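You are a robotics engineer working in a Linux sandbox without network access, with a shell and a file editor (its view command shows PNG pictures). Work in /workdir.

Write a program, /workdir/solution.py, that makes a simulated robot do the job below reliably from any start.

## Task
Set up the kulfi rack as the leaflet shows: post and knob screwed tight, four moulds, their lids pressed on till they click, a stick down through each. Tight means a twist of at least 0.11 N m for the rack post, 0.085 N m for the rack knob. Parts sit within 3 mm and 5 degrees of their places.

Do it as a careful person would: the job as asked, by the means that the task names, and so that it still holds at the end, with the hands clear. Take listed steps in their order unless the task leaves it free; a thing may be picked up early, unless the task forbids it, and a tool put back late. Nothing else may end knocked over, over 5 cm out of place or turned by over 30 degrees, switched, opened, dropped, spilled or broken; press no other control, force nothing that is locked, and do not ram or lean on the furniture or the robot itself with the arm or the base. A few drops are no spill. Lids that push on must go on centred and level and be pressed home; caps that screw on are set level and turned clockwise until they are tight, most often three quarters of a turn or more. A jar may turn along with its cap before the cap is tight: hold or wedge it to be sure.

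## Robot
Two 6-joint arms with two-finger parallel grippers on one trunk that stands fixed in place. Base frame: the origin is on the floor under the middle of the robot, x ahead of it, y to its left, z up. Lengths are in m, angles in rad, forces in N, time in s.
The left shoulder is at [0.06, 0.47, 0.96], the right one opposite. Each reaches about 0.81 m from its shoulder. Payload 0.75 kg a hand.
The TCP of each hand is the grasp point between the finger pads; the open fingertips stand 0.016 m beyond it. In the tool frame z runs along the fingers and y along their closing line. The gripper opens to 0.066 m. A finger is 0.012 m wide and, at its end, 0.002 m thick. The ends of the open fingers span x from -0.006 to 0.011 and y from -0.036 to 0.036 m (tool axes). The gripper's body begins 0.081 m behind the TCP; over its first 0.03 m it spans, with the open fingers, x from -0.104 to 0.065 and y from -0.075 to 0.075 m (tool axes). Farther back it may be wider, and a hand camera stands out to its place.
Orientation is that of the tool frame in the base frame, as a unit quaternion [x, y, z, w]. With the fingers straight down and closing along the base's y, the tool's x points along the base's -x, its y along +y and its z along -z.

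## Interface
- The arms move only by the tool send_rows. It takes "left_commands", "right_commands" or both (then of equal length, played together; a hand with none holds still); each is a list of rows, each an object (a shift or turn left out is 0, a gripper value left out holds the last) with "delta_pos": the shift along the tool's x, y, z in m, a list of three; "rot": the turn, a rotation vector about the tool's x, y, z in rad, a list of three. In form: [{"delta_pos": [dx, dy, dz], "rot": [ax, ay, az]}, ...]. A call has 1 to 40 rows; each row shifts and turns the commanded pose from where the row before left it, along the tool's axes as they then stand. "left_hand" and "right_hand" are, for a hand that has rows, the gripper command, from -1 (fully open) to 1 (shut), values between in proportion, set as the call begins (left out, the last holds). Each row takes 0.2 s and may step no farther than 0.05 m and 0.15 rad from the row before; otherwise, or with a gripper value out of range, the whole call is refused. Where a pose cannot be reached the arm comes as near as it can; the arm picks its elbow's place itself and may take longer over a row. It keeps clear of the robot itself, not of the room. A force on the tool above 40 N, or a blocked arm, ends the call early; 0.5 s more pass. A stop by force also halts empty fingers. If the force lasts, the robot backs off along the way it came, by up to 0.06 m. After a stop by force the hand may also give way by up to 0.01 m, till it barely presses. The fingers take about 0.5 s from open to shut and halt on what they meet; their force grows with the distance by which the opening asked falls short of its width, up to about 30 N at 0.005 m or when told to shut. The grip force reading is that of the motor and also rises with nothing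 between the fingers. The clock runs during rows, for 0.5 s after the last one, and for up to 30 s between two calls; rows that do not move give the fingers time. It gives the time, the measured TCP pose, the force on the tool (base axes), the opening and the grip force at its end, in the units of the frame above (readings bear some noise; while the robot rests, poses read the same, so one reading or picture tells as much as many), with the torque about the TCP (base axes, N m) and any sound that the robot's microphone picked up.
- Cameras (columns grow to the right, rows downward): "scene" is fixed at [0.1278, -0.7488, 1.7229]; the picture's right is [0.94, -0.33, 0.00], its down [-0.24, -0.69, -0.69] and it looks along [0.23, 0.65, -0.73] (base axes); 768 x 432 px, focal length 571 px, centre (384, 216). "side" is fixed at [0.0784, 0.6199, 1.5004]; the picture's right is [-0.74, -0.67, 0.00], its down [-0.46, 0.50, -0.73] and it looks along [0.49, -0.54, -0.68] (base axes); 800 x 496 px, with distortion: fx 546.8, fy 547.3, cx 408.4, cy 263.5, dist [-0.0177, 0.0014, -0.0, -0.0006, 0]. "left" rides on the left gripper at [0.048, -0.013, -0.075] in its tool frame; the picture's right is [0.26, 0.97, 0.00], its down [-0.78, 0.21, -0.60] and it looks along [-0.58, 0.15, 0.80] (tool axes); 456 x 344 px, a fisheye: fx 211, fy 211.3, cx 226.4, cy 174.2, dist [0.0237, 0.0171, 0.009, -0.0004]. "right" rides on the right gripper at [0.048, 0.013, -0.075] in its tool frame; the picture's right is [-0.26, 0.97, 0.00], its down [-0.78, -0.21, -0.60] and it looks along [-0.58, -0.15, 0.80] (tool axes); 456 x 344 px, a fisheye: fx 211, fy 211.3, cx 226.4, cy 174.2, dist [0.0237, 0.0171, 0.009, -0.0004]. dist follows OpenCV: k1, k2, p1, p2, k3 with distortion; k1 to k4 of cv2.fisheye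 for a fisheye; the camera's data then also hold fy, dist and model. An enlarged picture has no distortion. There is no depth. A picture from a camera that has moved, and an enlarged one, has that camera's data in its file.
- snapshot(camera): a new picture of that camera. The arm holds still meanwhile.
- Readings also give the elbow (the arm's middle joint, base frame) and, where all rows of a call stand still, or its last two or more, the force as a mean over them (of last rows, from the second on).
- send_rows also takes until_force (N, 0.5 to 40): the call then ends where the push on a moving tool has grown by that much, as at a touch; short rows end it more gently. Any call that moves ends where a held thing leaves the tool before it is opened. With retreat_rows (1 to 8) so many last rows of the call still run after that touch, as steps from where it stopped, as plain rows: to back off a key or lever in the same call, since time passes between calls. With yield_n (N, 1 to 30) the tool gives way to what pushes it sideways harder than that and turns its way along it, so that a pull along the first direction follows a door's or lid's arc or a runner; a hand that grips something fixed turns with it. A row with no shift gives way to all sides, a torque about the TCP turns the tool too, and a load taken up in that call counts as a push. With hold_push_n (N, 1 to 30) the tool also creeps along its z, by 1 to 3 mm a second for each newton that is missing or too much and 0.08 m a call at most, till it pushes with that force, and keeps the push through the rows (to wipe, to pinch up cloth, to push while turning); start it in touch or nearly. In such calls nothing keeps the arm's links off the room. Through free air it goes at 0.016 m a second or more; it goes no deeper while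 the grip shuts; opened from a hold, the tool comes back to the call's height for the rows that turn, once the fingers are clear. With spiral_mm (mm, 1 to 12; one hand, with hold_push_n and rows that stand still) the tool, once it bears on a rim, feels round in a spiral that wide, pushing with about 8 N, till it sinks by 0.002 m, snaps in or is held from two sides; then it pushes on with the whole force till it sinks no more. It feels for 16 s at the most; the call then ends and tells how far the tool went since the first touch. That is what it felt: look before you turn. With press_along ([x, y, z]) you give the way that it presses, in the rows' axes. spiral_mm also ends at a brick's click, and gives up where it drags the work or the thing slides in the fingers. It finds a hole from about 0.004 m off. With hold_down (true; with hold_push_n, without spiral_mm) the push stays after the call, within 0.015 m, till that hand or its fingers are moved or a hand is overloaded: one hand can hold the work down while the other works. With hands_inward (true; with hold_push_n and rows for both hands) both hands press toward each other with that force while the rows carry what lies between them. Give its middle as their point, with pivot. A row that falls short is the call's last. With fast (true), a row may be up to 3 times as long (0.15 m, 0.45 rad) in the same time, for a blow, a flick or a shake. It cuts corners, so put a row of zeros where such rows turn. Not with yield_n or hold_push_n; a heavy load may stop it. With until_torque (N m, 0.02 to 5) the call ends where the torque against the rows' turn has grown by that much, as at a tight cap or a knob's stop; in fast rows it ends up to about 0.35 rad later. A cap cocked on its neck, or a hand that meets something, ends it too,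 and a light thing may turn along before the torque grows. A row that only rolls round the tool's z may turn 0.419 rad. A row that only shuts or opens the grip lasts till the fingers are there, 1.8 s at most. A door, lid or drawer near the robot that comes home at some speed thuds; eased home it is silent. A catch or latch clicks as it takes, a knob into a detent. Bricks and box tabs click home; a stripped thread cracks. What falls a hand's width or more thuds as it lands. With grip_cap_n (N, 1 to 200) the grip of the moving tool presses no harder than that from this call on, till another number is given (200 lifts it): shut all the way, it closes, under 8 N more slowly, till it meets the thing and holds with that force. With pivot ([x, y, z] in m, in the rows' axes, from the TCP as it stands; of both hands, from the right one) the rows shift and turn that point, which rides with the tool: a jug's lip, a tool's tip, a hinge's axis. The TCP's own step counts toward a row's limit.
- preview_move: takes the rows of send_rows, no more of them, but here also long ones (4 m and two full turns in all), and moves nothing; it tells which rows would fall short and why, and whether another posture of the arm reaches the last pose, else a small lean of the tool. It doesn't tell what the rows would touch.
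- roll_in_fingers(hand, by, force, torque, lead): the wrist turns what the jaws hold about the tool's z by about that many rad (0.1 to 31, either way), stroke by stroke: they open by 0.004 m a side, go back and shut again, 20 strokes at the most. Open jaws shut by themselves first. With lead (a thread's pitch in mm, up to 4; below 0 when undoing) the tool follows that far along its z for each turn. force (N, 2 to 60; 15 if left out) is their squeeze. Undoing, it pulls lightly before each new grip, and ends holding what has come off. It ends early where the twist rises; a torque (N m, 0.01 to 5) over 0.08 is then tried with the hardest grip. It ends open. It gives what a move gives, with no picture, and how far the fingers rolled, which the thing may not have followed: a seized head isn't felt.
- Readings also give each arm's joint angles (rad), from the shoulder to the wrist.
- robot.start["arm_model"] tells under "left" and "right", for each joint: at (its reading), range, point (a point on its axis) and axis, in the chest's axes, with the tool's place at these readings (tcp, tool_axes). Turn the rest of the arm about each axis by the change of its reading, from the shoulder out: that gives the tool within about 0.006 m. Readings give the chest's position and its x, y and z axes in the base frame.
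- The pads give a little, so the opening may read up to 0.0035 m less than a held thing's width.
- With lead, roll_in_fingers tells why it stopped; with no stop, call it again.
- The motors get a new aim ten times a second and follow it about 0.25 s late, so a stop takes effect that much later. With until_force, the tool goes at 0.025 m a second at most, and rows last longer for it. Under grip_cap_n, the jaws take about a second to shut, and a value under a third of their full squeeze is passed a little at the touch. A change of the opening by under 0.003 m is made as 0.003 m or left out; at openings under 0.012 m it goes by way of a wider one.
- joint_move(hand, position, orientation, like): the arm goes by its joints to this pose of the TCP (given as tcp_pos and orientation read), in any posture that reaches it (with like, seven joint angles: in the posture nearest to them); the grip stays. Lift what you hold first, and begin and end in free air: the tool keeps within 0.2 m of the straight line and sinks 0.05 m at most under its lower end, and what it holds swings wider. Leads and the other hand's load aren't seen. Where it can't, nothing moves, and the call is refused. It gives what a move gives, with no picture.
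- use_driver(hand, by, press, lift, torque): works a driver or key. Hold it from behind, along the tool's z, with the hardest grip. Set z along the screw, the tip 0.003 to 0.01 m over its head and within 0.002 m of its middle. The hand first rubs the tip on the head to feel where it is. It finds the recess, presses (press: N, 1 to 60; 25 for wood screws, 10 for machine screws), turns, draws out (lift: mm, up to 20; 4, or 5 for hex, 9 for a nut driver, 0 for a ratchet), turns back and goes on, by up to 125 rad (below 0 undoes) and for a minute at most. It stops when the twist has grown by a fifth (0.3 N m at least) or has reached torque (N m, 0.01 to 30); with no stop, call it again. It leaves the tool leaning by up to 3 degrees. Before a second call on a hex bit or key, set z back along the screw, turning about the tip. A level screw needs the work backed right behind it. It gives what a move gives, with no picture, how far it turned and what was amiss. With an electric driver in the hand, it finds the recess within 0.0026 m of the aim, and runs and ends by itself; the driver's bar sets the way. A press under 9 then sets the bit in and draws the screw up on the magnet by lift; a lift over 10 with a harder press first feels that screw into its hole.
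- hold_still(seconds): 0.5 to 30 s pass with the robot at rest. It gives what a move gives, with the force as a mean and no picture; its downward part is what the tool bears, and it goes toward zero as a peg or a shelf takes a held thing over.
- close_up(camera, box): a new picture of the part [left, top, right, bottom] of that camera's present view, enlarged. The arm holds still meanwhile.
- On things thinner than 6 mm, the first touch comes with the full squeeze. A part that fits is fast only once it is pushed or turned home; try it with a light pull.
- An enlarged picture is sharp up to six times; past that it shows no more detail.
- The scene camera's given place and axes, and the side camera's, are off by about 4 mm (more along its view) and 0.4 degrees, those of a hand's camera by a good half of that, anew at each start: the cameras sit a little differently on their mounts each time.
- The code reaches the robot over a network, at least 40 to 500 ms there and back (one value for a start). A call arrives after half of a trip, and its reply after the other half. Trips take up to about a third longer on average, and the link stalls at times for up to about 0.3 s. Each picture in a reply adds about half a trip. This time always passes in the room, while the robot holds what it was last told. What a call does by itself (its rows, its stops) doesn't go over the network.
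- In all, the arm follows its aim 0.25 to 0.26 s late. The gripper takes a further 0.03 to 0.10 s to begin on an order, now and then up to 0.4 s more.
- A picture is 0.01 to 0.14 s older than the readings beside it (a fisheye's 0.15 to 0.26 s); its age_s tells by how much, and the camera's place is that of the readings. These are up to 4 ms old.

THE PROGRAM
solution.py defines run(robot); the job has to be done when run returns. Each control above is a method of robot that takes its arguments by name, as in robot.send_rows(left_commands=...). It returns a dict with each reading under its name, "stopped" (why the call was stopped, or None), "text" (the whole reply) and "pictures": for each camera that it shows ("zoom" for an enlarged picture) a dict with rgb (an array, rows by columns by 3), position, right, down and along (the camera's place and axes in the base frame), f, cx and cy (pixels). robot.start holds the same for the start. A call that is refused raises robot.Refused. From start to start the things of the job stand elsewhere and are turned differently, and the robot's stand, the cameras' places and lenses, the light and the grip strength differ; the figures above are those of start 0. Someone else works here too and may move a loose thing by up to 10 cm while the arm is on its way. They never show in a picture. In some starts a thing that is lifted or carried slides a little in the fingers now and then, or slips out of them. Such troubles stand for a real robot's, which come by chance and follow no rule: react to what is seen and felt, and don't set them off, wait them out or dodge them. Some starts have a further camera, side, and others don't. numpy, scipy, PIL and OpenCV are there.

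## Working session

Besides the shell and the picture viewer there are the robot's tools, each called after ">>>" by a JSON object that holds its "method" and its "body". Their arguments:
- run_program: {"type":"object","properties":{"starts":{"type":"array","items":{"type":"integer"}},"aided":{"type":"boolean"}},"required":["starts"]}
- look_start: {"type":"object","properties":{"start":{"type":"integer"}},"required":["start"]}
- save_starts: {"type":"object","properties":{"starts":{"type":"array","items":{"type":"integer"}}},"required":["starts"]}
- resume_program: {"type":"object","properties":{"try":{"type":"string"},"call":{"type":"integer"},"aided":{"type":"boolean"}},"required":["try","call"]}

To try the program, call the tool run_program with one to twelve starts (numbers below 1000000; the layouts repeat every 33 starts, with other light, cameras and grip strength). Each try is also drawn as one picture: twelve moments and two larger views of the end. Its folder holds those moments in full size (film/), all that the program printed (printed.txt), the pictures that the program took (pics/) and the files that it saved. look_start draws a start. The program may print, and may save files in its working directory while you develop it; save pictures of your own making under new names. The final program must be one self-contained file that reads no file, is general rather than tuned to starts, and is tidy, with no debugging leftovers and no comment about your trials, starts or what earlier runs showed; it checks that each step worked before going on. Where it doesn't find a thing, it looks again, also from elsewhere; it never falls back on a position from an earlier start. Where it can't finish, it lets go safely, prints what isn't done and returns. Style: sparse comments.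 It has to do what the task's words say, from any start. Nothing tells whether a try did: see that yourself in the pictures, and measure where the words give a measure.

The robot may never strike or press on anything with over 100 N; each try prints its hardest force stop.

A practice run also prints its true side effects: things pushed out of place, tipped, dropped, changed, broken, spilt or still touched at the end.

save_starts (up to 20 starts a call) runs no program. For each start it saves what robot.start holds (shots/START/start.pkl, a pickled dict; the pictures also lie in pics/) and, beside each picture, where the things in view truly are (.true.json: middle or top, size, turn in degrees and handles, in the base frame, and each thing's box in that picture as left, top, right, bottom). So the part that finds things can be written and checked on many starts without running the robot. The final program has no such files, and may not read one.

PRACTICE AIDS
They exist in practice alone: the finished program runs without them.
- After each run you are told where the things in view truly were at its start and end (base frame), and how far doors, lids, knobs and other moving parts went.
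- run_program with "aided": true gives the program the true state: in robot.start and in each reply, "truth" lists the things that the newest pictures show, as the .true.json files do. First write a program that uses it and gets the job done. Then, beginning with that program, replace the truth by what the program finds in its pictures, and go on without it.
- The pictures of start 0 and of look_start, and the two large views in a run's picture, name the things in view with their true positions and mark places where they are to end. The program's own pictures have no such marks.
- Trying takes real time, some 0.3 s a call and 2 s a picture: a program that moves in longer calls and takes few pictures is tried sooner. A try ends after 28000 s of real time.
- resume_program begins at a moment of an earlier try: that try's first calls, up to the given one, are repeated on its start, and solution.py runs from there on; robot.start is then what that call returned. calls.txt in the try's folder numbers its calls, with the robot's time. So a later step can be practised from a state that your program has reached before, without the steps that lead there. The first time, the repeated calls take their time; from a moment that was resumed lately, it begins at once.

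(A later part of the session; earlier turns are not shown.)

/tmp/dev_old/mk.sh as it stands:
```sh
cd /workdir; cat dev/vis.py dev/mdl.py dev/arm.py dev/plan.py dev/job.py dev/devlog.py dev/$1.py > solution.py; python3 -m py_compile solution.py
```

View /tmp/a.png

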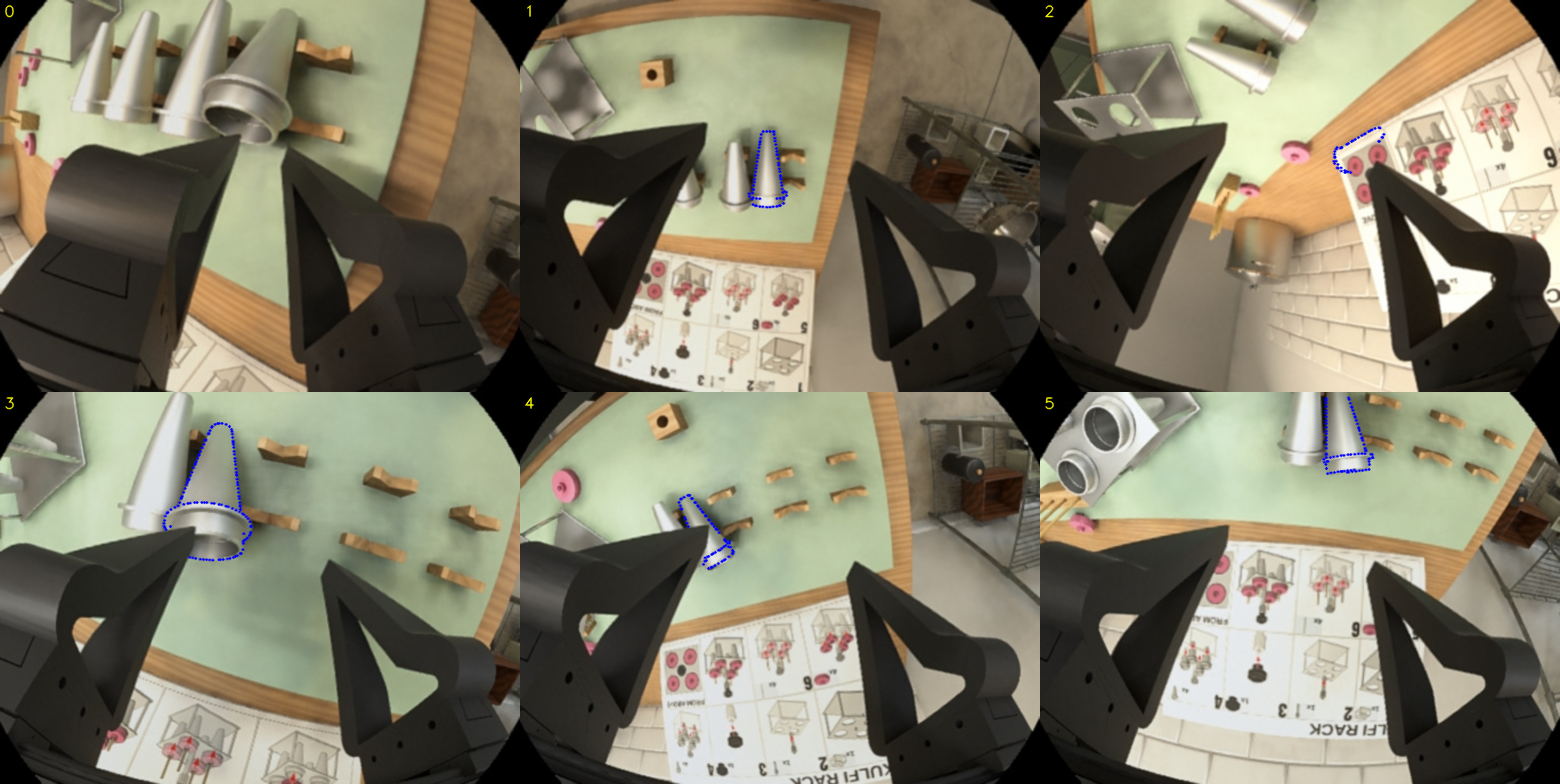

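```bash
cd /workdir; ls; ls dev; wc -l dev/*.py; cat dev/mk.sh
```

```text
__pycache__
dev
out
pics
runs
shots
solution.py
start0
arm.py
bundle.py
core0.py
ctx.sh
dbg.py
devlog.py
drops.py
e1.py
e2.py
e3.py
e4.py
e5.py
e6.py
e7.py
e8.py
ed.py
f1.py
f2.py
fr.py
g1.py
g2.py
g3.py
geo.py
job.py
k1.py
k2.py
k3.py
lg.sh
mdl.py
mk.sh
mock.py
mockall.sh
mont.py
off.py
out
plan.py
plot.py
s1.py
s2.py
slides.py
st.py
stop.py
summ.py
t1.py
t2.py
t3.py
t4.py
t5.py
t6.py
t7.py
t8.py
t9.py
top.py
vis.py
   257 dev/arm.py
    29 dev/bundle.py
    54 dev/core0.py
    49 dev/dbg.py
    32 dev/devlog.py
    12 dev/drops.py
    16 dev/e1.py
    23 dev/e2.py
    29 dev/e3.py
    21 dev/e4.py
    35 dev/e5.py
    22 dev/e6.py
     9 dev/e7.py
    44 dev/e8.py
     6 dev/ed.py
     9 dev/f1.py
    69 dev/f2.py
     8 dev/fr.py
    20 dev/g1.py
     9 dev/g2.py
    10 dev/g3.py
    52 dev/geo.py
   977 dev/job.py
    12 dev/k1.py
    23 dev/k2.py
    11 dev/k3.py
    49 dev/mdl.py
   119 dev/mock.py
    15 dev/mont.py
    47 dev/off.py
    61 dev/plan.py
    13 dev/plot.py
    16 dev/s1.py
    21 dev/s2.py
    18 dev/slides.py
    26 dev/st.py
     1 dev/stop.py
    12 dev/summ.py
    12 dev/t1.py
    28 dev/t2.py
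    10 dev/t3.py
    16 dev/t4.py
    13 dev/t5.py
    15 dev/t6.py
    30 dev/t7.py
    14 dev/t8.py
    20 dev/t9.py
    13 dev/top.py
   479 dev/vis.py
  2886 total
cd /workdir; cat dev/vis.py dev/mdl.py dev/arm.py dev/plan.py dev/job.py dev/devlog.py ${1:+dev/$1.py} > solution.py; python3 -m py_compile solution.py
```

```bash
cd /workdir; cat dev/vis.py dev/mdl.py
```

```text
from collections import namedtuple
from functools import lru_cache, partial
from itertools import product

import numpy as np
import cv2
from scipy.ndimage import gaussian_filter1d, maximum_filter1d
from scipy.spatial import ConvexHull
from scipy.spatial.transform import Rotation

X, Y, Z = np.eye(3)


def unit(v):
    v = np.asarray(v, float)
    return v / (np.linalg.norm(v, axis=-1, keepdims=True) + 1e-12)


def rot(v):
    return Rotation.from_rotvec(v).as_matrix()


def rotvec(R):
    return Rotation.from_matrix(R).as_rotvec()


def swing(a, b):
    """The shortest turn that takes direction a to direction b."""
    n = np.cross(unit(a), unit(b))
    return rot(unit(n) * np.arctan2(np.linalg.norm(n), unit(a) @ unit(b)))


class Trouble(Exception):
    pass


class Pose:
    def __init__(self, p=(0, 0, 0), R=np.eye(3)):
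        self.p, self.R = np.array(p, float), np.array(R, float)

    def __matmul__(self, other):
        if isinstance(other, Pose):
            return Pose(self @ other.p, self.R @ other.R)
        return np.asarray(other, float) @ self.R.T + self.p

    @property
    def inv(self):
        return Pose(-self.p @ self.R, self.R.T)

    @property
    def z(self):
        return self.R[:, 2]

    def shifted(self, d):
        return Pose(self.p + d, self.R)

    def lifted(self, height):
        """Raised across its y axis, so that open fingers come off what lies between them."""
        return self.shifted(unit(Z - self.R[:, 1] * self.R[2, 1]) * height)

    def twisted(self, t):
        return Pose(self.p + t[:3], rot(t[3:]) @ self.R)

    def twist_to(self, other):
        return np.r_[other.p - self.p, rotvec(other.R @ self.R.T)]

    def toward(self, other, share):
        return self.twisted(share * self.twist_to(other))


# ---------------------------------------------------------------- shapes

OTHER, GREEN, STEEL, WOOD, PINK, BLACK = range(6)
# log(R/G), log(B/G) and weighted log brightness, all against the green board
TINT = np.array([[.15, .08, 0], [0, 0, 0], [.11, .11, 0], [.32, -.18, -.04], [.56, .29, -.04], [.11, .11, -.38]])


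def ring(z, r, at=(0, 0)):
    a = np.linspace(0, 2 * np.pi, int(np.clip(r * 6000 + .4, 24, 130)), endpoint=False)
    return (np.c_[at[0] + r * np.cos(a), at[1] + r * np.sin(a), 0 * a + z],
            np.c_[-np.sin(a), np.cos(a), 0 * a])


def segment(a, b):
    n = int(np.clip(np.linalg.norm(b - a) / .001 + .4, 3, 200))
    return a + (b - a) * ((np.arange(n) + .5) / n)[:, None], np.tile(unit(b - a), (n, 1))


def joined(lines):
    return [np.vstack(part) for part in zip(*lines)]


class Cone:
    """A frustum along z."""

    def __init__(self, stuff, z0, z1, r0, r1=None, at=(0, 0)):
        self.stuff, self.z0, self.z1, self.r0, self.r1 = stuff, z0, z1, r0, r1 or r0
        self.at, self.slope = np.array([*at, 0]), (self.r1 - r0) / (z1 - z0)
        self.rims = [ring(z0, r0, at), ring(z1, self.r1, at)]
        self.centre, self.radius = self.at + Z * (z0 + z1) / 2, np.hypot((z1 - z0) / 2, max(r0, self.r1))
        rings = np.linspace([z0, r0], [z1, self.r1], min(int((z1 - z0) / .005), 30) + 2)
        self.points = np.vstack([ring(z, r, at)[0][::6] for z, r in rings])

    def edges(self, eye):
        e = eye - self.at
        c = (self.r0 + self.slope * (e[2] - self.z0)) / (np.hypot(e[0], e[1]) + 1e-9)
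        lines = list(self.rims)
        for side in (-1, 1) if abs(c) < 1 else ():
            a = np.arctan2(e[1], e[0]) + side * np.arccos(c)
            u = np.array([np.cos(a), np.sin(a), 0])
            lines.append(segment(self.at + u * self.r0 + Z * self.z0, self.at + u * self.r1 + Z * self.z1))
        return joined(lines)

    def hit(self, eye, d):
        e = eye - self.at
        ta, tb = (self.z0 - e[2]) / d[:, 2], (self.z1 - e[2]) / d[:, 2]
        t0, t1 = np.maximum(np.minimum(ta, tb), 0), np.maximum(ta, tb)
        r, dr = self.r0 + self.slope * (e[2] - self.z0), self.slope * d[:, 2]
        a, b, c = (d[:, :2] ** 2).sum(1) - dr ** 2, d[:, :2] @ e[:2] - r * dr, e[:2] @ e[:2] - r * r
        disc = b * b - a * c
        t = (-b - np.sqrt(np.abs(disc))) / (a + 1e-15)
        t = np.where((disc > 0) & (t > t0), t, np.inf)
        t = np.where((a * t0 + 2 * b) * t0 + c < 0, t0, t)
        return np.where(t < t1, t, np.inf)

    def gap(self, P):
        P = P - self.at
        z = np.clip(P[:, 2], self.z0, self.z1)
        out = np.c_[np.hypot(P[:, 0], P[:, 1]) - self.r0 - self.slope * (z - self.z0),
                    np.maximum(self.z0 - P[:, 2], P[:, 2] - self.z1)]
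        return np.linalg.norm(np.maximum(out, 0), axis=1) + np.minimum(out.max(1), 0)


class Hull:
    """A convex solid; with holes, a thin plate in the xy plane."""

    def __init__(self, stuff, points, holes=(), bore=0.):
        self.stuff, self.holes, self.bore = stuff, np.array(holes).reshape(-1, 2), bore
        hull = ConvexHull(points)
        self.planes, P = np.unique(hull.equations.round(7), axis=0), hull.points
        creases = {tuple(sorted(np.delete(hull.simplices[i], k))) for i, near in enumerate(hull.neighbors)
                   for k, j in enumerate(near) if hull.equations[i, :3] @ hull.equations[j, :3] < .95}
        lines = [segment(P[i], P[j]) for i, j in sorted(creases)]
        lines += [ring(z, bore, at) for at in self.holes for z in (P[:, 2].min(), P[:, 2].max())]
        self.lines, self.centre = joined(lines), (P.min(0) + P.max(0)) / 2
        self.radius, self.points = np.linalg.norm(P - self.centre, axis=1).max(), np.vstack([P, self.lines[0][::5]])

    def edges(self, eye):
        return self.lines

    def hit(self, eye, d):
        rate = d @ self.planes[:, :3].T + 1e-12
        t = -(self.planes[:, :3] @ eye + self.planes[:, 3]) / rate
        t0, t1 = np.where(rate < 0, t, 0).max(1), np.where(rate > 0, t, np.inf).min(1)
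        solid = (t0 < t1) & (t1 > 0)
        for at in self.holes:
            solid &= np.maximum(*(np.linalg.norm(eye[:2] + s[:, None] * d[:, :2] - at, axis=1)
                                  for s in (t0, t1))) > self.bore
        return np.where(solid, t0, np.inf)

    def gap(self, P):
        gap = (P @ self.planes[:, :3].T + self.planes[:, 3]).max(1)
        for at in self.holes:
            gap = np.maximum(gap, self.bore - np.linalg.norm(P[:, :2] - at, axis=1))
        return gap


def box(stuff, xs, ys, zs, **holes):
    return Hull(stuff, [(x, y, z) for x in xs for y in ys for z in zs], **holes)


class Body:
    """Pieces at a pose, which may ride on another body."""
    lost = False

    def __init__(self, name, pieces, pose=Pose(), carrier=None):
        self.name, self.pieces, self.local, self.carrier = name, pieces, pose, carrier

    @property
    def pose(self):
        return self.carrier.pose @ self.local if self.carrier else self.local

    @pose.setter
    def pose(self, pose):
        self.local = self.carrier.pose.inv @ pose if self.carrier else pose

    def ride(self, carrier):
        pose, self.carrier = self.pose, carrier
        self.pose = pose

    def follows(self, other):
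        return self is other or bool(self.carrier) and self.carrier.follows(other)

    def at(self, pose):
        return Body(self.name, self.pieces, pose)

    @property
    def points(self):
        return self.pose @ np.vstack([piece.points for piece in self.pieces])


class Obstacles:
    def __init__(self, bodies):
        self.pieces = [(body.pose.inv, piece, body.pose @ piece.points) for body in bodies for piece in body.pieces]
        self.names = [body.name for body in bodies for _ in body.pieces]  #D
        self.centres = np.array([body.pose @ piece.centre for body in bodies for piece in body.pieces])
        self.radii = np.array([piece.radius for _, piece, _ in self.pieces])

    def gap(self, bodies, enough=.02, least=-1):
        """The clearance of the bodies; it is only worked out between least and enough."""
        gap = enough
        for body in bodies:
            centres = body.pose @ [piece.centre for piece in body.pieces]
            radii, back = np.array([piece.radius for piece in body.pieces]), body.pose.inv
            rough = np.linalg.norm(self.centres[:, None] - centres, axis=2) - self.radii[:, None] - radii
            for i in np.flatnonzero(rough.min(1) < gap):
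                into, other, points = self.pieces[i]
                near = [p for p, g in zip(body.pieces, other.gap(into @ centres) - radii) if g < gap]
                if near:
                    found = other.gap(into @ (body.pose @ np.vstack([p.points for p in near]))).min()
                    if other.radius < .15:
                        found = min(found, *(p.gap(back @ points).min() for p in near))
                    if found < gap: self.nearest = self.names[i]  #D
                    gap = min(gap, found)
                    if gap < least:
                        return gap
        return gap


def cast(bodies, eye, rays):
    """Distance, material and body index of what each ray meets first."""
    far, stuff, which = np.full(len(rays), 9.), np.full(len(rays), OTHER), np.full(len(rays), -1)
    for i, body in enumerate(bodies):
        back = body.pose.inv
        e, d = back @ eye, rays @ back.R.T + 1e-12
        for piece in body.pieces:
            c = piece.centre - e
            near = np.flatnonzero(c @ c - (d @ c) ** 2 < piece.radius ** 2)
            if len(near):
                t = piece.hit(e, d[near])
                first = t < far[near]
                near = near[first]
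                far[near], stuff[near], which[near] = t[first], piece.stuff, i
    return far, stuff, which


# ---------------------------------------------------------------- pictures

class View:
    def __init__(self, pic):
        axes = np.array([pic['right'], pic['down'], pic['along']], float).T
        self.read = Pose(pic['position'], Rotation.from_matrix(axes).as_matrix())
        self.f = np.array([pic['f'], pic.get('fy', pic['f'])])
        self.c = np.array([pic['cx'], pic['cy']]) - .5
        self.fisheye = pic.get('model') == 'fisheye'
        k = np.array(pic.get('dist', np.zeros(4)), float)
        self.k = np.r_[k[3::-1] if self.fisheye else k[1::-1], 1]
        self.rgb = cv2.GaussianBlur(np.asarray(pic['rgb'], np.float32), (0, 0), .6)
        self.size = np.array(self.rgb.shape[1::-1])
        L = np.log(self.rgb + 10)
        self.tint = np.dstack([L[..., 0] - L[..., 1], L[..., 2] - L[..., 1], .3 * L[..., 1]])
        greenish = (self.tint[..., :2] @ [1, .75] < -.13) & (self.tint[..., 0] < .03) & (self.rgb[..., 1] > 90)
        self.board = np.median(self.tint[greenish], 0) if greenish.sum() > 200 else np.array([-.1, -.2, 1.55])

    def px(self, Q):
        """Pixels of points given in the camera's frame."""
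        r = np.hypot(Q[..., 0], Q[..., 1]) + 1e-12
        t = np.arctan2(r, Q[..., 2])
        t = np.minimum(t, 1.7) if self.fisheye else np.tan(np.minimum(t, 1.2))
        return Q[..., :2] * (t * np.polyval(self.k, t * t) / r)[..., None] * self.f + self.c

    def rays(self, uv):
        n = (np.asarray(uv, float) - self.c) / self.f
        t = d = np.hypot(n[..., 0], n[..., 1]) + 1e-12
        for _ in range(10):
            t = .4 * t + .6 * d / np.polyval(self.k, t * t)
        t = t if self.fisheye else np.arctan(t)
        return np.concatenate([n * (np.sin(t) / d)[..., None], np.cos(t)[..., None]], -1)

    def shows(self, uv, margin=2):
        inside = ((uv >= margin) & (uv < self.size - 1 - margin)).all(-1)
        return inside & (np.linalg.norm(uv - self.c, axis=-1) < 236) if self.fisheye else inside

    def likeness(self, uv, stuff):
        """How much the picture looks like that material at these pixels, from 0 to 1."""
        u, v = np.clip(np.round(uv), 0, self.size - 1).astype(int).T
        tint = np.minimum(self.tint[v, u] - self.board, [1, 1, 0])
        worth = np.exp(-(((tint[:, None] - TINT[1:]) * [1, 1, .6]) ** 2).sum(2) / .005) + 1e-300
        return worth[:, stuff - 1] / worth.sum(1)

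    def sample(self, image, uv):
        return cv2.remap(image, uv.astype(np.float32), None, cv2.INTER_CUBIC, borderMode=cv2.BORDER_REPLICATE)


class Outline:
    """The visible outlines of some bodies in one view, and the picture's edges across them."""
    STEP = .5

    def __init__(self, view, camera, bodies, traced, reach):
        eye, found = camera.p, []
        for i in traced:
            body = bodies[i]
            P, T = joined([piece.edges(body.pose.inv @ eye) for piece in body.pieces])
            found.append((body.pose @ P, T @ body.pose.R.T, np.full((len(P), 1), i)))
        P, T, owner = joined(found)
        Q = camera.inv @ P
        uv = view.px(Q)
        keep = np.flatnonzero(view.shows(uv, 4))
        keep = keep[cast(bodies, eye, unit(P[keep] - eye))[0] > np.linalg.norm(Q[keep], axis=1) - .001]
        along = view.px(Q[keep] + 1e-5 * T[keep] @ camera.R) - uv[keep]
        normal = unit(along)[:, ::-1] * [1, -1]
        (da, a, ia), (db, b, ib) = (cast(bodies, eye, view.rays(uv[keep] + s * normal) @ camera.R.T) for s in (-.4, .4))
        outline = ((ia != ib) | (a != b) | (np.abs(da - db) > .005)) & ~((a == BLACK) & (b == BLACK))
        chosen = np.flatnonzero(outline)
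        chosen = chosen[np.unique((uv[keep][chosen] // 3) @ [1, 4096], return_index=True)[1]]
        keep, normal = keep[chosen], normal[chosen]
        a, b = (cast(bodies, eye, view.rays(uv[keep] + s * normal) @ camera.R.T)[1] for s in (-2, 2))
        clear = (a == BLACK) | (b == BLACK)
        clear = ~clear | np.array([bodies[i].pieces[0].stuff == BLACK for i in owner[keep, 0]], bool)
        keep, normal, a, b = keep[clear], normal[clear], a[clear], b[clear]
        self.P, self.owner, self.uv = P[keep], owner[keep, 0], uv[keep]
        self.keep = keep  #D
        # pixels across the outline for each metre that a point moves
        self.gain = np.stack([((view.px(Q[keep] + 1e-6 * e) - self.uv) * normal).sum(1) for e in camera.R], 1) * 1e6
        self.offsets = np.arange(-reach - 2, reach + 2.1, self.STEP)
        if not len(keep):
            self.score = self.place = np.zeros((0, len(self.offsets)))
            return
        grid = self.uv[:, None] + self.offsets[:, None] * normal[:, None]
        side = normal[:, None, ::-1] * [1, -1]
        rgb, tint = (sum(view.sample(image, grid + s * side) for s in (-1, 0, 1)) / 3 for image in (view.rgb, view.tint))
        slope = np.linalg.norm(np.gradient(rgb, self.STEP, axis=1), axis=2)
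        before, after = np.roll(slope, 1, 1), np.roll(slope, -1, 1)
        peak = (slope > before) & (slope >= after) & view.shows(grid)
        peak[:, :4] = peak[:, -4:] = False
        self.place = self.offsets + self.STEP * .5 * peak * (after - before) / (np.abs(before + after - 2 * slope) + 1e-6)
        expected = TINT[a] - TINT[b]
        match = ((np.roll(tint, 4, 1) - np.roll(tint, -4, 1)) @ expected[..., None])[..., 0]
        match = np.clip(1.05 * match / ((expected ** 2).sum(1)[:, None] + 1e-9), 0, 1)
        match[(a == b) | (a == OTHER) | (b == OTHER)] = .5
        match = np.maximum(match, .5 * ((a == STEEL) | (b == STEEL))[:, None])
        strength = slope / (rgb.mean(2) + 40)
        self.score = peak * match * strength ** 2 / (strength ** 2 + .05 ** 2)


class Fit:
    """Refines poses against the edges in a picture.

    free maps the camera (a Body without pieces) and any bodies, carriers first, to matrices
    whose columns are the twists of one standard deviation.
    """

    def __init__(self, view, camera, bodies, free, traced):
        self.view, self.camera, self.bodies, self.free = view, camera, bodies, free
        self.traced = [i for i, body in enumerate(bodies) if body in traced]
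        self.origin = {body: body.local for body in free}
        ends = np.cumsum([0] + [A.shape[1] for A in free.values()])
        self.span = {body: slice(*ends[i:i + 2]) for i, body in enumerate(free)}
        self.x, self.cov = np.zeros(ends[-1]), np.eye(ends[-1])
        self.search()
        for reach, blurs in ((7, (3, 2, 1.5)), (4, (1.5, 1, .8)), (3, (.9, .7, .6))):
            self.trace(reach)
            self.settle(blurs)

    def place(self, x):
        self.x = x
        for body, A in self.free.items():
            body.local = self.origin[body]
            body.pose = body.pose.twisted(A @ x[self.span[body]])

    def trace(self, reach):
        o = Outline(self.view, self.camera.pose, self.bodies, self.traced, reach)
        self.outlines, self.views = [o], [self.view]  #D
        P, gain, self.owner, self.offsets, self.score, self.where = o.P, o.gain, o.owner, o.offsets, o.score, o.place
        self.J = np.zeros((len(P), len(self.x)))
        for body, A in self.free.items():
            sign = np.array([other.follows(body) for other in self.bodies], float)[self.owner] - (body is self.camera)
            self.J[:, self.span[body]] = sign[:, None] * np.c_[gain, np.cross(P - body.pose.p, gain)] @ A

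    def search(self):
        self.trace(1)
        if len(self.J) < 8:
            return
        spread = np.percentile(np.linalg.norm(self.J, axis=1), 80)
        if spread < 1.2:
            return
        self.trace(int(min(3.5 * spread + 3, 60)))
        pick = np.arange(0, len(self.J), 1 + len(self.J) // 400)
        J, rng = self.J[pick], np.random.default_rng(0)
        mean, cov = np.zeros(len(self.x)), 1.5 * np.eye(len(self.x))
        for blur in np.geomspace(max(spread / 3, 1.5), 1.5, 5) / Outline.STEP:
            field = gaussian_filter1d(maximum_filter1d(self.score[pick], 2 * int(blur) + 1, axis=1), blur / 2, axis=1)
            field[:, [0, -1]] = field.mean(1, keepdims=True)
            tries = rng.multivariate_normal(mean, cov, 1500)
            cell = np.clip((tries @ J.T - self.offsets[0]) / Outline.STEP + .5, 0, len(self.offsets) - 1).astype(int)
            worth = field[np.arange(len(J)), cell].mean(1) - .004 * (tries ** 2).sum(1)
            best = tries[np.argsort(-worth)[:40]]
            mean, cov = best[:12].mean(0), 1.5 * np.atleast_2d(np.cov(best.T)) + 1e-6 * np.eye(len(mean))
        self.place(mean)

    def settle(self, blurs):
        step = np.zeros(len(self.x))
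        for blur in np.repeat(blurs, 3):
            miss = self.where - (self.J @ step)[:, None]
            w = self.score ** 2 * np.exp(-.5 * (miss / blur) ** 2)
            miss = (w * miss).sum(1) / (w.sum(1) + 1e-12)
            weight = w.sum(1) / (w.sum(1) + .08)
            Jw = self.J.T * weight / (1.6 * blur) ** 2
            self.cov = np.linalg.inv(Jw @ self.J + np.eye(len(step)))
            step = step + self.cov @ (Jw @ miss - self.x - step)
        self.weight = weight
        self.miss = miss  #D
        self.place(self.x + step)

    def seen(self, body):
        """The share of the body's outline that the picture bears out."""
        mine = self.weight[self.owner == self.bodies.index(body)]
        return mine.sum() / (len(mine) + 4)

    def covariance(self, body):
        A, s = self.free[body], self.span[body]
        return A @ self.cov[s, s] @ A.T


class Sight(namedtuple('Sight', 'view camera hands')):
    """A view with its camera's pose and the robot's own parts as they stood."""

    def find(self, P, bodies, steep=-1):
        """Which of the points are in sight, with the sine of the look down at them at least steep, and their pixels."""
        uv, way = self.view.px(self.camera.inv @ P), P - self.camera.p
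        i = np.flatnonzero(self.view.shows(uv) & (unit(way) @ -Z > steep))
        i = i[cast(bodies + self.hands, self.camera.p, unit(way[i]))[0] > np.linalg.norm(way[i], axis=1)]
        return i, uv[i]


class Chart:
    """A grid over the bench on which the colours in some sights are gathered; the known bodies hide parts of it."""

    def __init__(self, sights, bodies, origin, xs, ys, cell=.003, steep=.4):
        self.sights, self.bodies, self.cell, self.origin, self.steep, self.layers = sights, bodies, cell, origin, steep, {}
        self.grid = np.stack(np.meshgrid(np.arange(*xs, cell), np.arange(*ys, cell), [0.], indexing='ij'), -1)[:, :, 0]

    def layer(self, height, stuff):
        """The likeness to a material at that height, and whether it could be seen."""
        if (height, stuff) not in self.layers:
            P = self.origin @ (self.grid.reshape(-1, 3) + Z * height)
            total, weight = np.zeros((2, len(P)))
            for sight in self.sights:
                i, uv = sight.find(P, self.bodies, self.steep)
                new = cast(self.bodies + sight.hands, sight.camera.p, unit(P[i] - sight.camera.p))[1] != stuff
                i, uv = i[new], uv[new]
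                near = np.linalg.norm(P[i] - sight.camera.p, axis=1) ** -3
                total[i] += sight.view.likeness(uv, stuff) * near
                weight[i] += near
            self.layers[height, stuff] = [a.reshape(self.grid.shape[:2]).astype(np.float32)
                                          for a in (total / (weight + 1e-9), weight > 0)]
        return self.layers[height, stuff]

    def match(self, body, heights, rim):
        """How well the body fits at each cell: its cross-sections have its colour, a rim round them has not."""
        n = int((np.linalg.norm(body.points[:, :2], axis=1).max() + rim) / self.cell) + 1
        P = np.mgrid[-n:n + 1, -n:n + 1, :1].reshape(3, -1).T * self.cell
        score = 0
        for height in heights:
            gap = np.min([piece.gap(body.pose.inv @ (P + Z * height)) for piece in body.pieces], 0).reshape(2 * n + 1, -1)
            for sign, kernel in (1, gap < .0005), (-1, (gap > .004) & (gap < rim)):
                like, seen = (cv2.filter2D(image, -1, kernel / max(kernel.sum(), 1), borderType=cv2.BORDER_CONSTANT)
                              for image in self.layer(height, body.pieces[0].stuff))
                score = score + sign * like / (seen * .7 + .3) / len(heights)
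        return score

    def best(self, body, rests, heights, count=1, rim=.012):
        """The best matches as (score, pose) for a body that rests in one of these ways, no two in one place."""
        scores, found = np.array([self.match(body.at(rest), heights, rim) for rest in rests]), []
        for _ in range(count):
            k, i, j = np.unravel_index(scores.argmax(), scores.shape)
            found.append((scores[k, i, j], self.origin @ rests[k].shifted(self.grid[i, j])))
            scores[:, np.linalg.norm(self.grid - self.grid[i, j], axis=2) < .042] = -1
        return found
def turned(stuff, *steps):
    """A lathed part from (z0, z1, r0[, r1]) in millimetres."""
    return [Cone(stuff, *np.array(step) / 1000) for step in steps]


BOARD_TOP, BOARD_HALF = .742, np.array([.18, .43])
PLATE = .0967
HOLES = [(i * .038, j * .038) for i in (-1, 1) for j in (-1, 1)]
RACK = ([box(STEEL, (-.072, .072), (-.072, .072), (PLATE - .0025, PLATE), holes=HOLES, bore=.0214),
         box(STEEL, (-.072, .072), (-.072, .072), (0, .005)), Cone(STEEL, PLATE, .105, .0025)]
        + [Cone(STEEL, .005, PLATE - .0025, .003, at=(i * .0665, j * .0665)) for i in (-1, 1) for j in (-1, 1)])
POST = turned(STEEL, (0, 70.3, 6.55), (70.3, 73, 9, 11.2), (73, 97.5, 11.2), (97.5, 100, 11.2, 9.8), (100, 108.5, 2.5))
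KNOB = turned(BLACK, (0, 15, 9.9), (15, 25.5, 18), (25.5, 28.5, 18, 11), (28.5, 30, 11, 3))
MOULD = turned(STEEL, (-82.8, 0, 8.1, 20.8), (0, 2.9, 26), (2.9, 14.4, 21.9))
LID = turned(PINK, (0, 9.8, 25.3), (9.8, 14, 24.9), (14, 22.3, 7.3))
STICK = turned(WOOD, (0, 135, 2.5))
BOARD = [box(GREEN, (-.18, .18), (-.43, .43), (-.012, 0))]
BLOCKS = [box(WOOD, (-.131, -.099), (.184, .216), (0, .03)), box(WOOD, (.095, .125), (-.3025, -.1625), (0, .04))]
CRADLES = [box(WOOD, (u - .0045, u + .0045), (v - w, v + w), (0, h))
           for v in .15 + .075 * np.arange(4) for u, w, h in ((-.003, .019, .026), (.0455, .024, .019))]
# how the parts sit in the board's blocks and cradles
STORES = dict(post=[Pose([-.115, .2, 0])], mould=[Pose([.0515, .15 + .075 * i, .033], swing(Z, X)) for i in range(4)],
              stick=[Pose([.11, -.18 - .035 * i, 0]) for i in range(4)])
TABLE = [box(WOOD, (-.2, .42), (-.85, .47), (-.04, -.012))]
BACKDROP = [Hull(OTHER, [(x, y, z) for x, z in ((.222, -.012), (.365, .255), (.42, .255), (.42, -.012)) for y in (-.13, .5)]),
            Cone(OTHER, -.012, .21, .135, at=(.335, -.53)), box(OTHER, (.42, .5), (-1, 1), (-.1, 1))]
STAND = [box(BLACK, (-.25, .183), (-.61, .61), (.78, .84))]


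def loft(sections, side=1, out=0):
    """A black solid through the sections (z, x0, x1, y0, y1), in millimetres."""
    return Hull(BLACK, [(x / 1000, side * (y + out) / 1000, z / 1000) for z, x0, x1, *ys in sections for x in (x0, x1) for y in ys])


@lru_cache(None)
def jaws(millimetres):
    return [loft(sections, side, millimetres / 2) for sections in (TIPS, KNUCKLES) for side in (-1, 1)]


def fingers(opening):
    return jaws(round(opening * 4000) / 4)


TIPS = (16.03, -1.35, 8.43, .06, 2.11), (-20, -14.12, 15.81, 3.54, 17.57)
KNUCKLES = (-19, -15, 17, 3, 19), (-40, -23, 27, 5, 27), (-56, -29, 29, 6, 28), (-80, -29, 29, 6, 28)
PALM = [((-75, -22, 18, -75, 75), (-108, -33, 28, -75, 75)), ((-85, -38, 15, -22, 22), (-140, -38, 25, -22, 22)),
        ((-93, -112, -62, -23, 23), (-135, -112, -30, -23, 23)), ((-72, 45, 67, 2, 24), (-100, 25, 67, 2, 24)),
        ((-135, -40, 40, -40, 40), (-230, -40, 40, -40, 40))]
LINK = turned(BLACK, (0, 300, 35))
```

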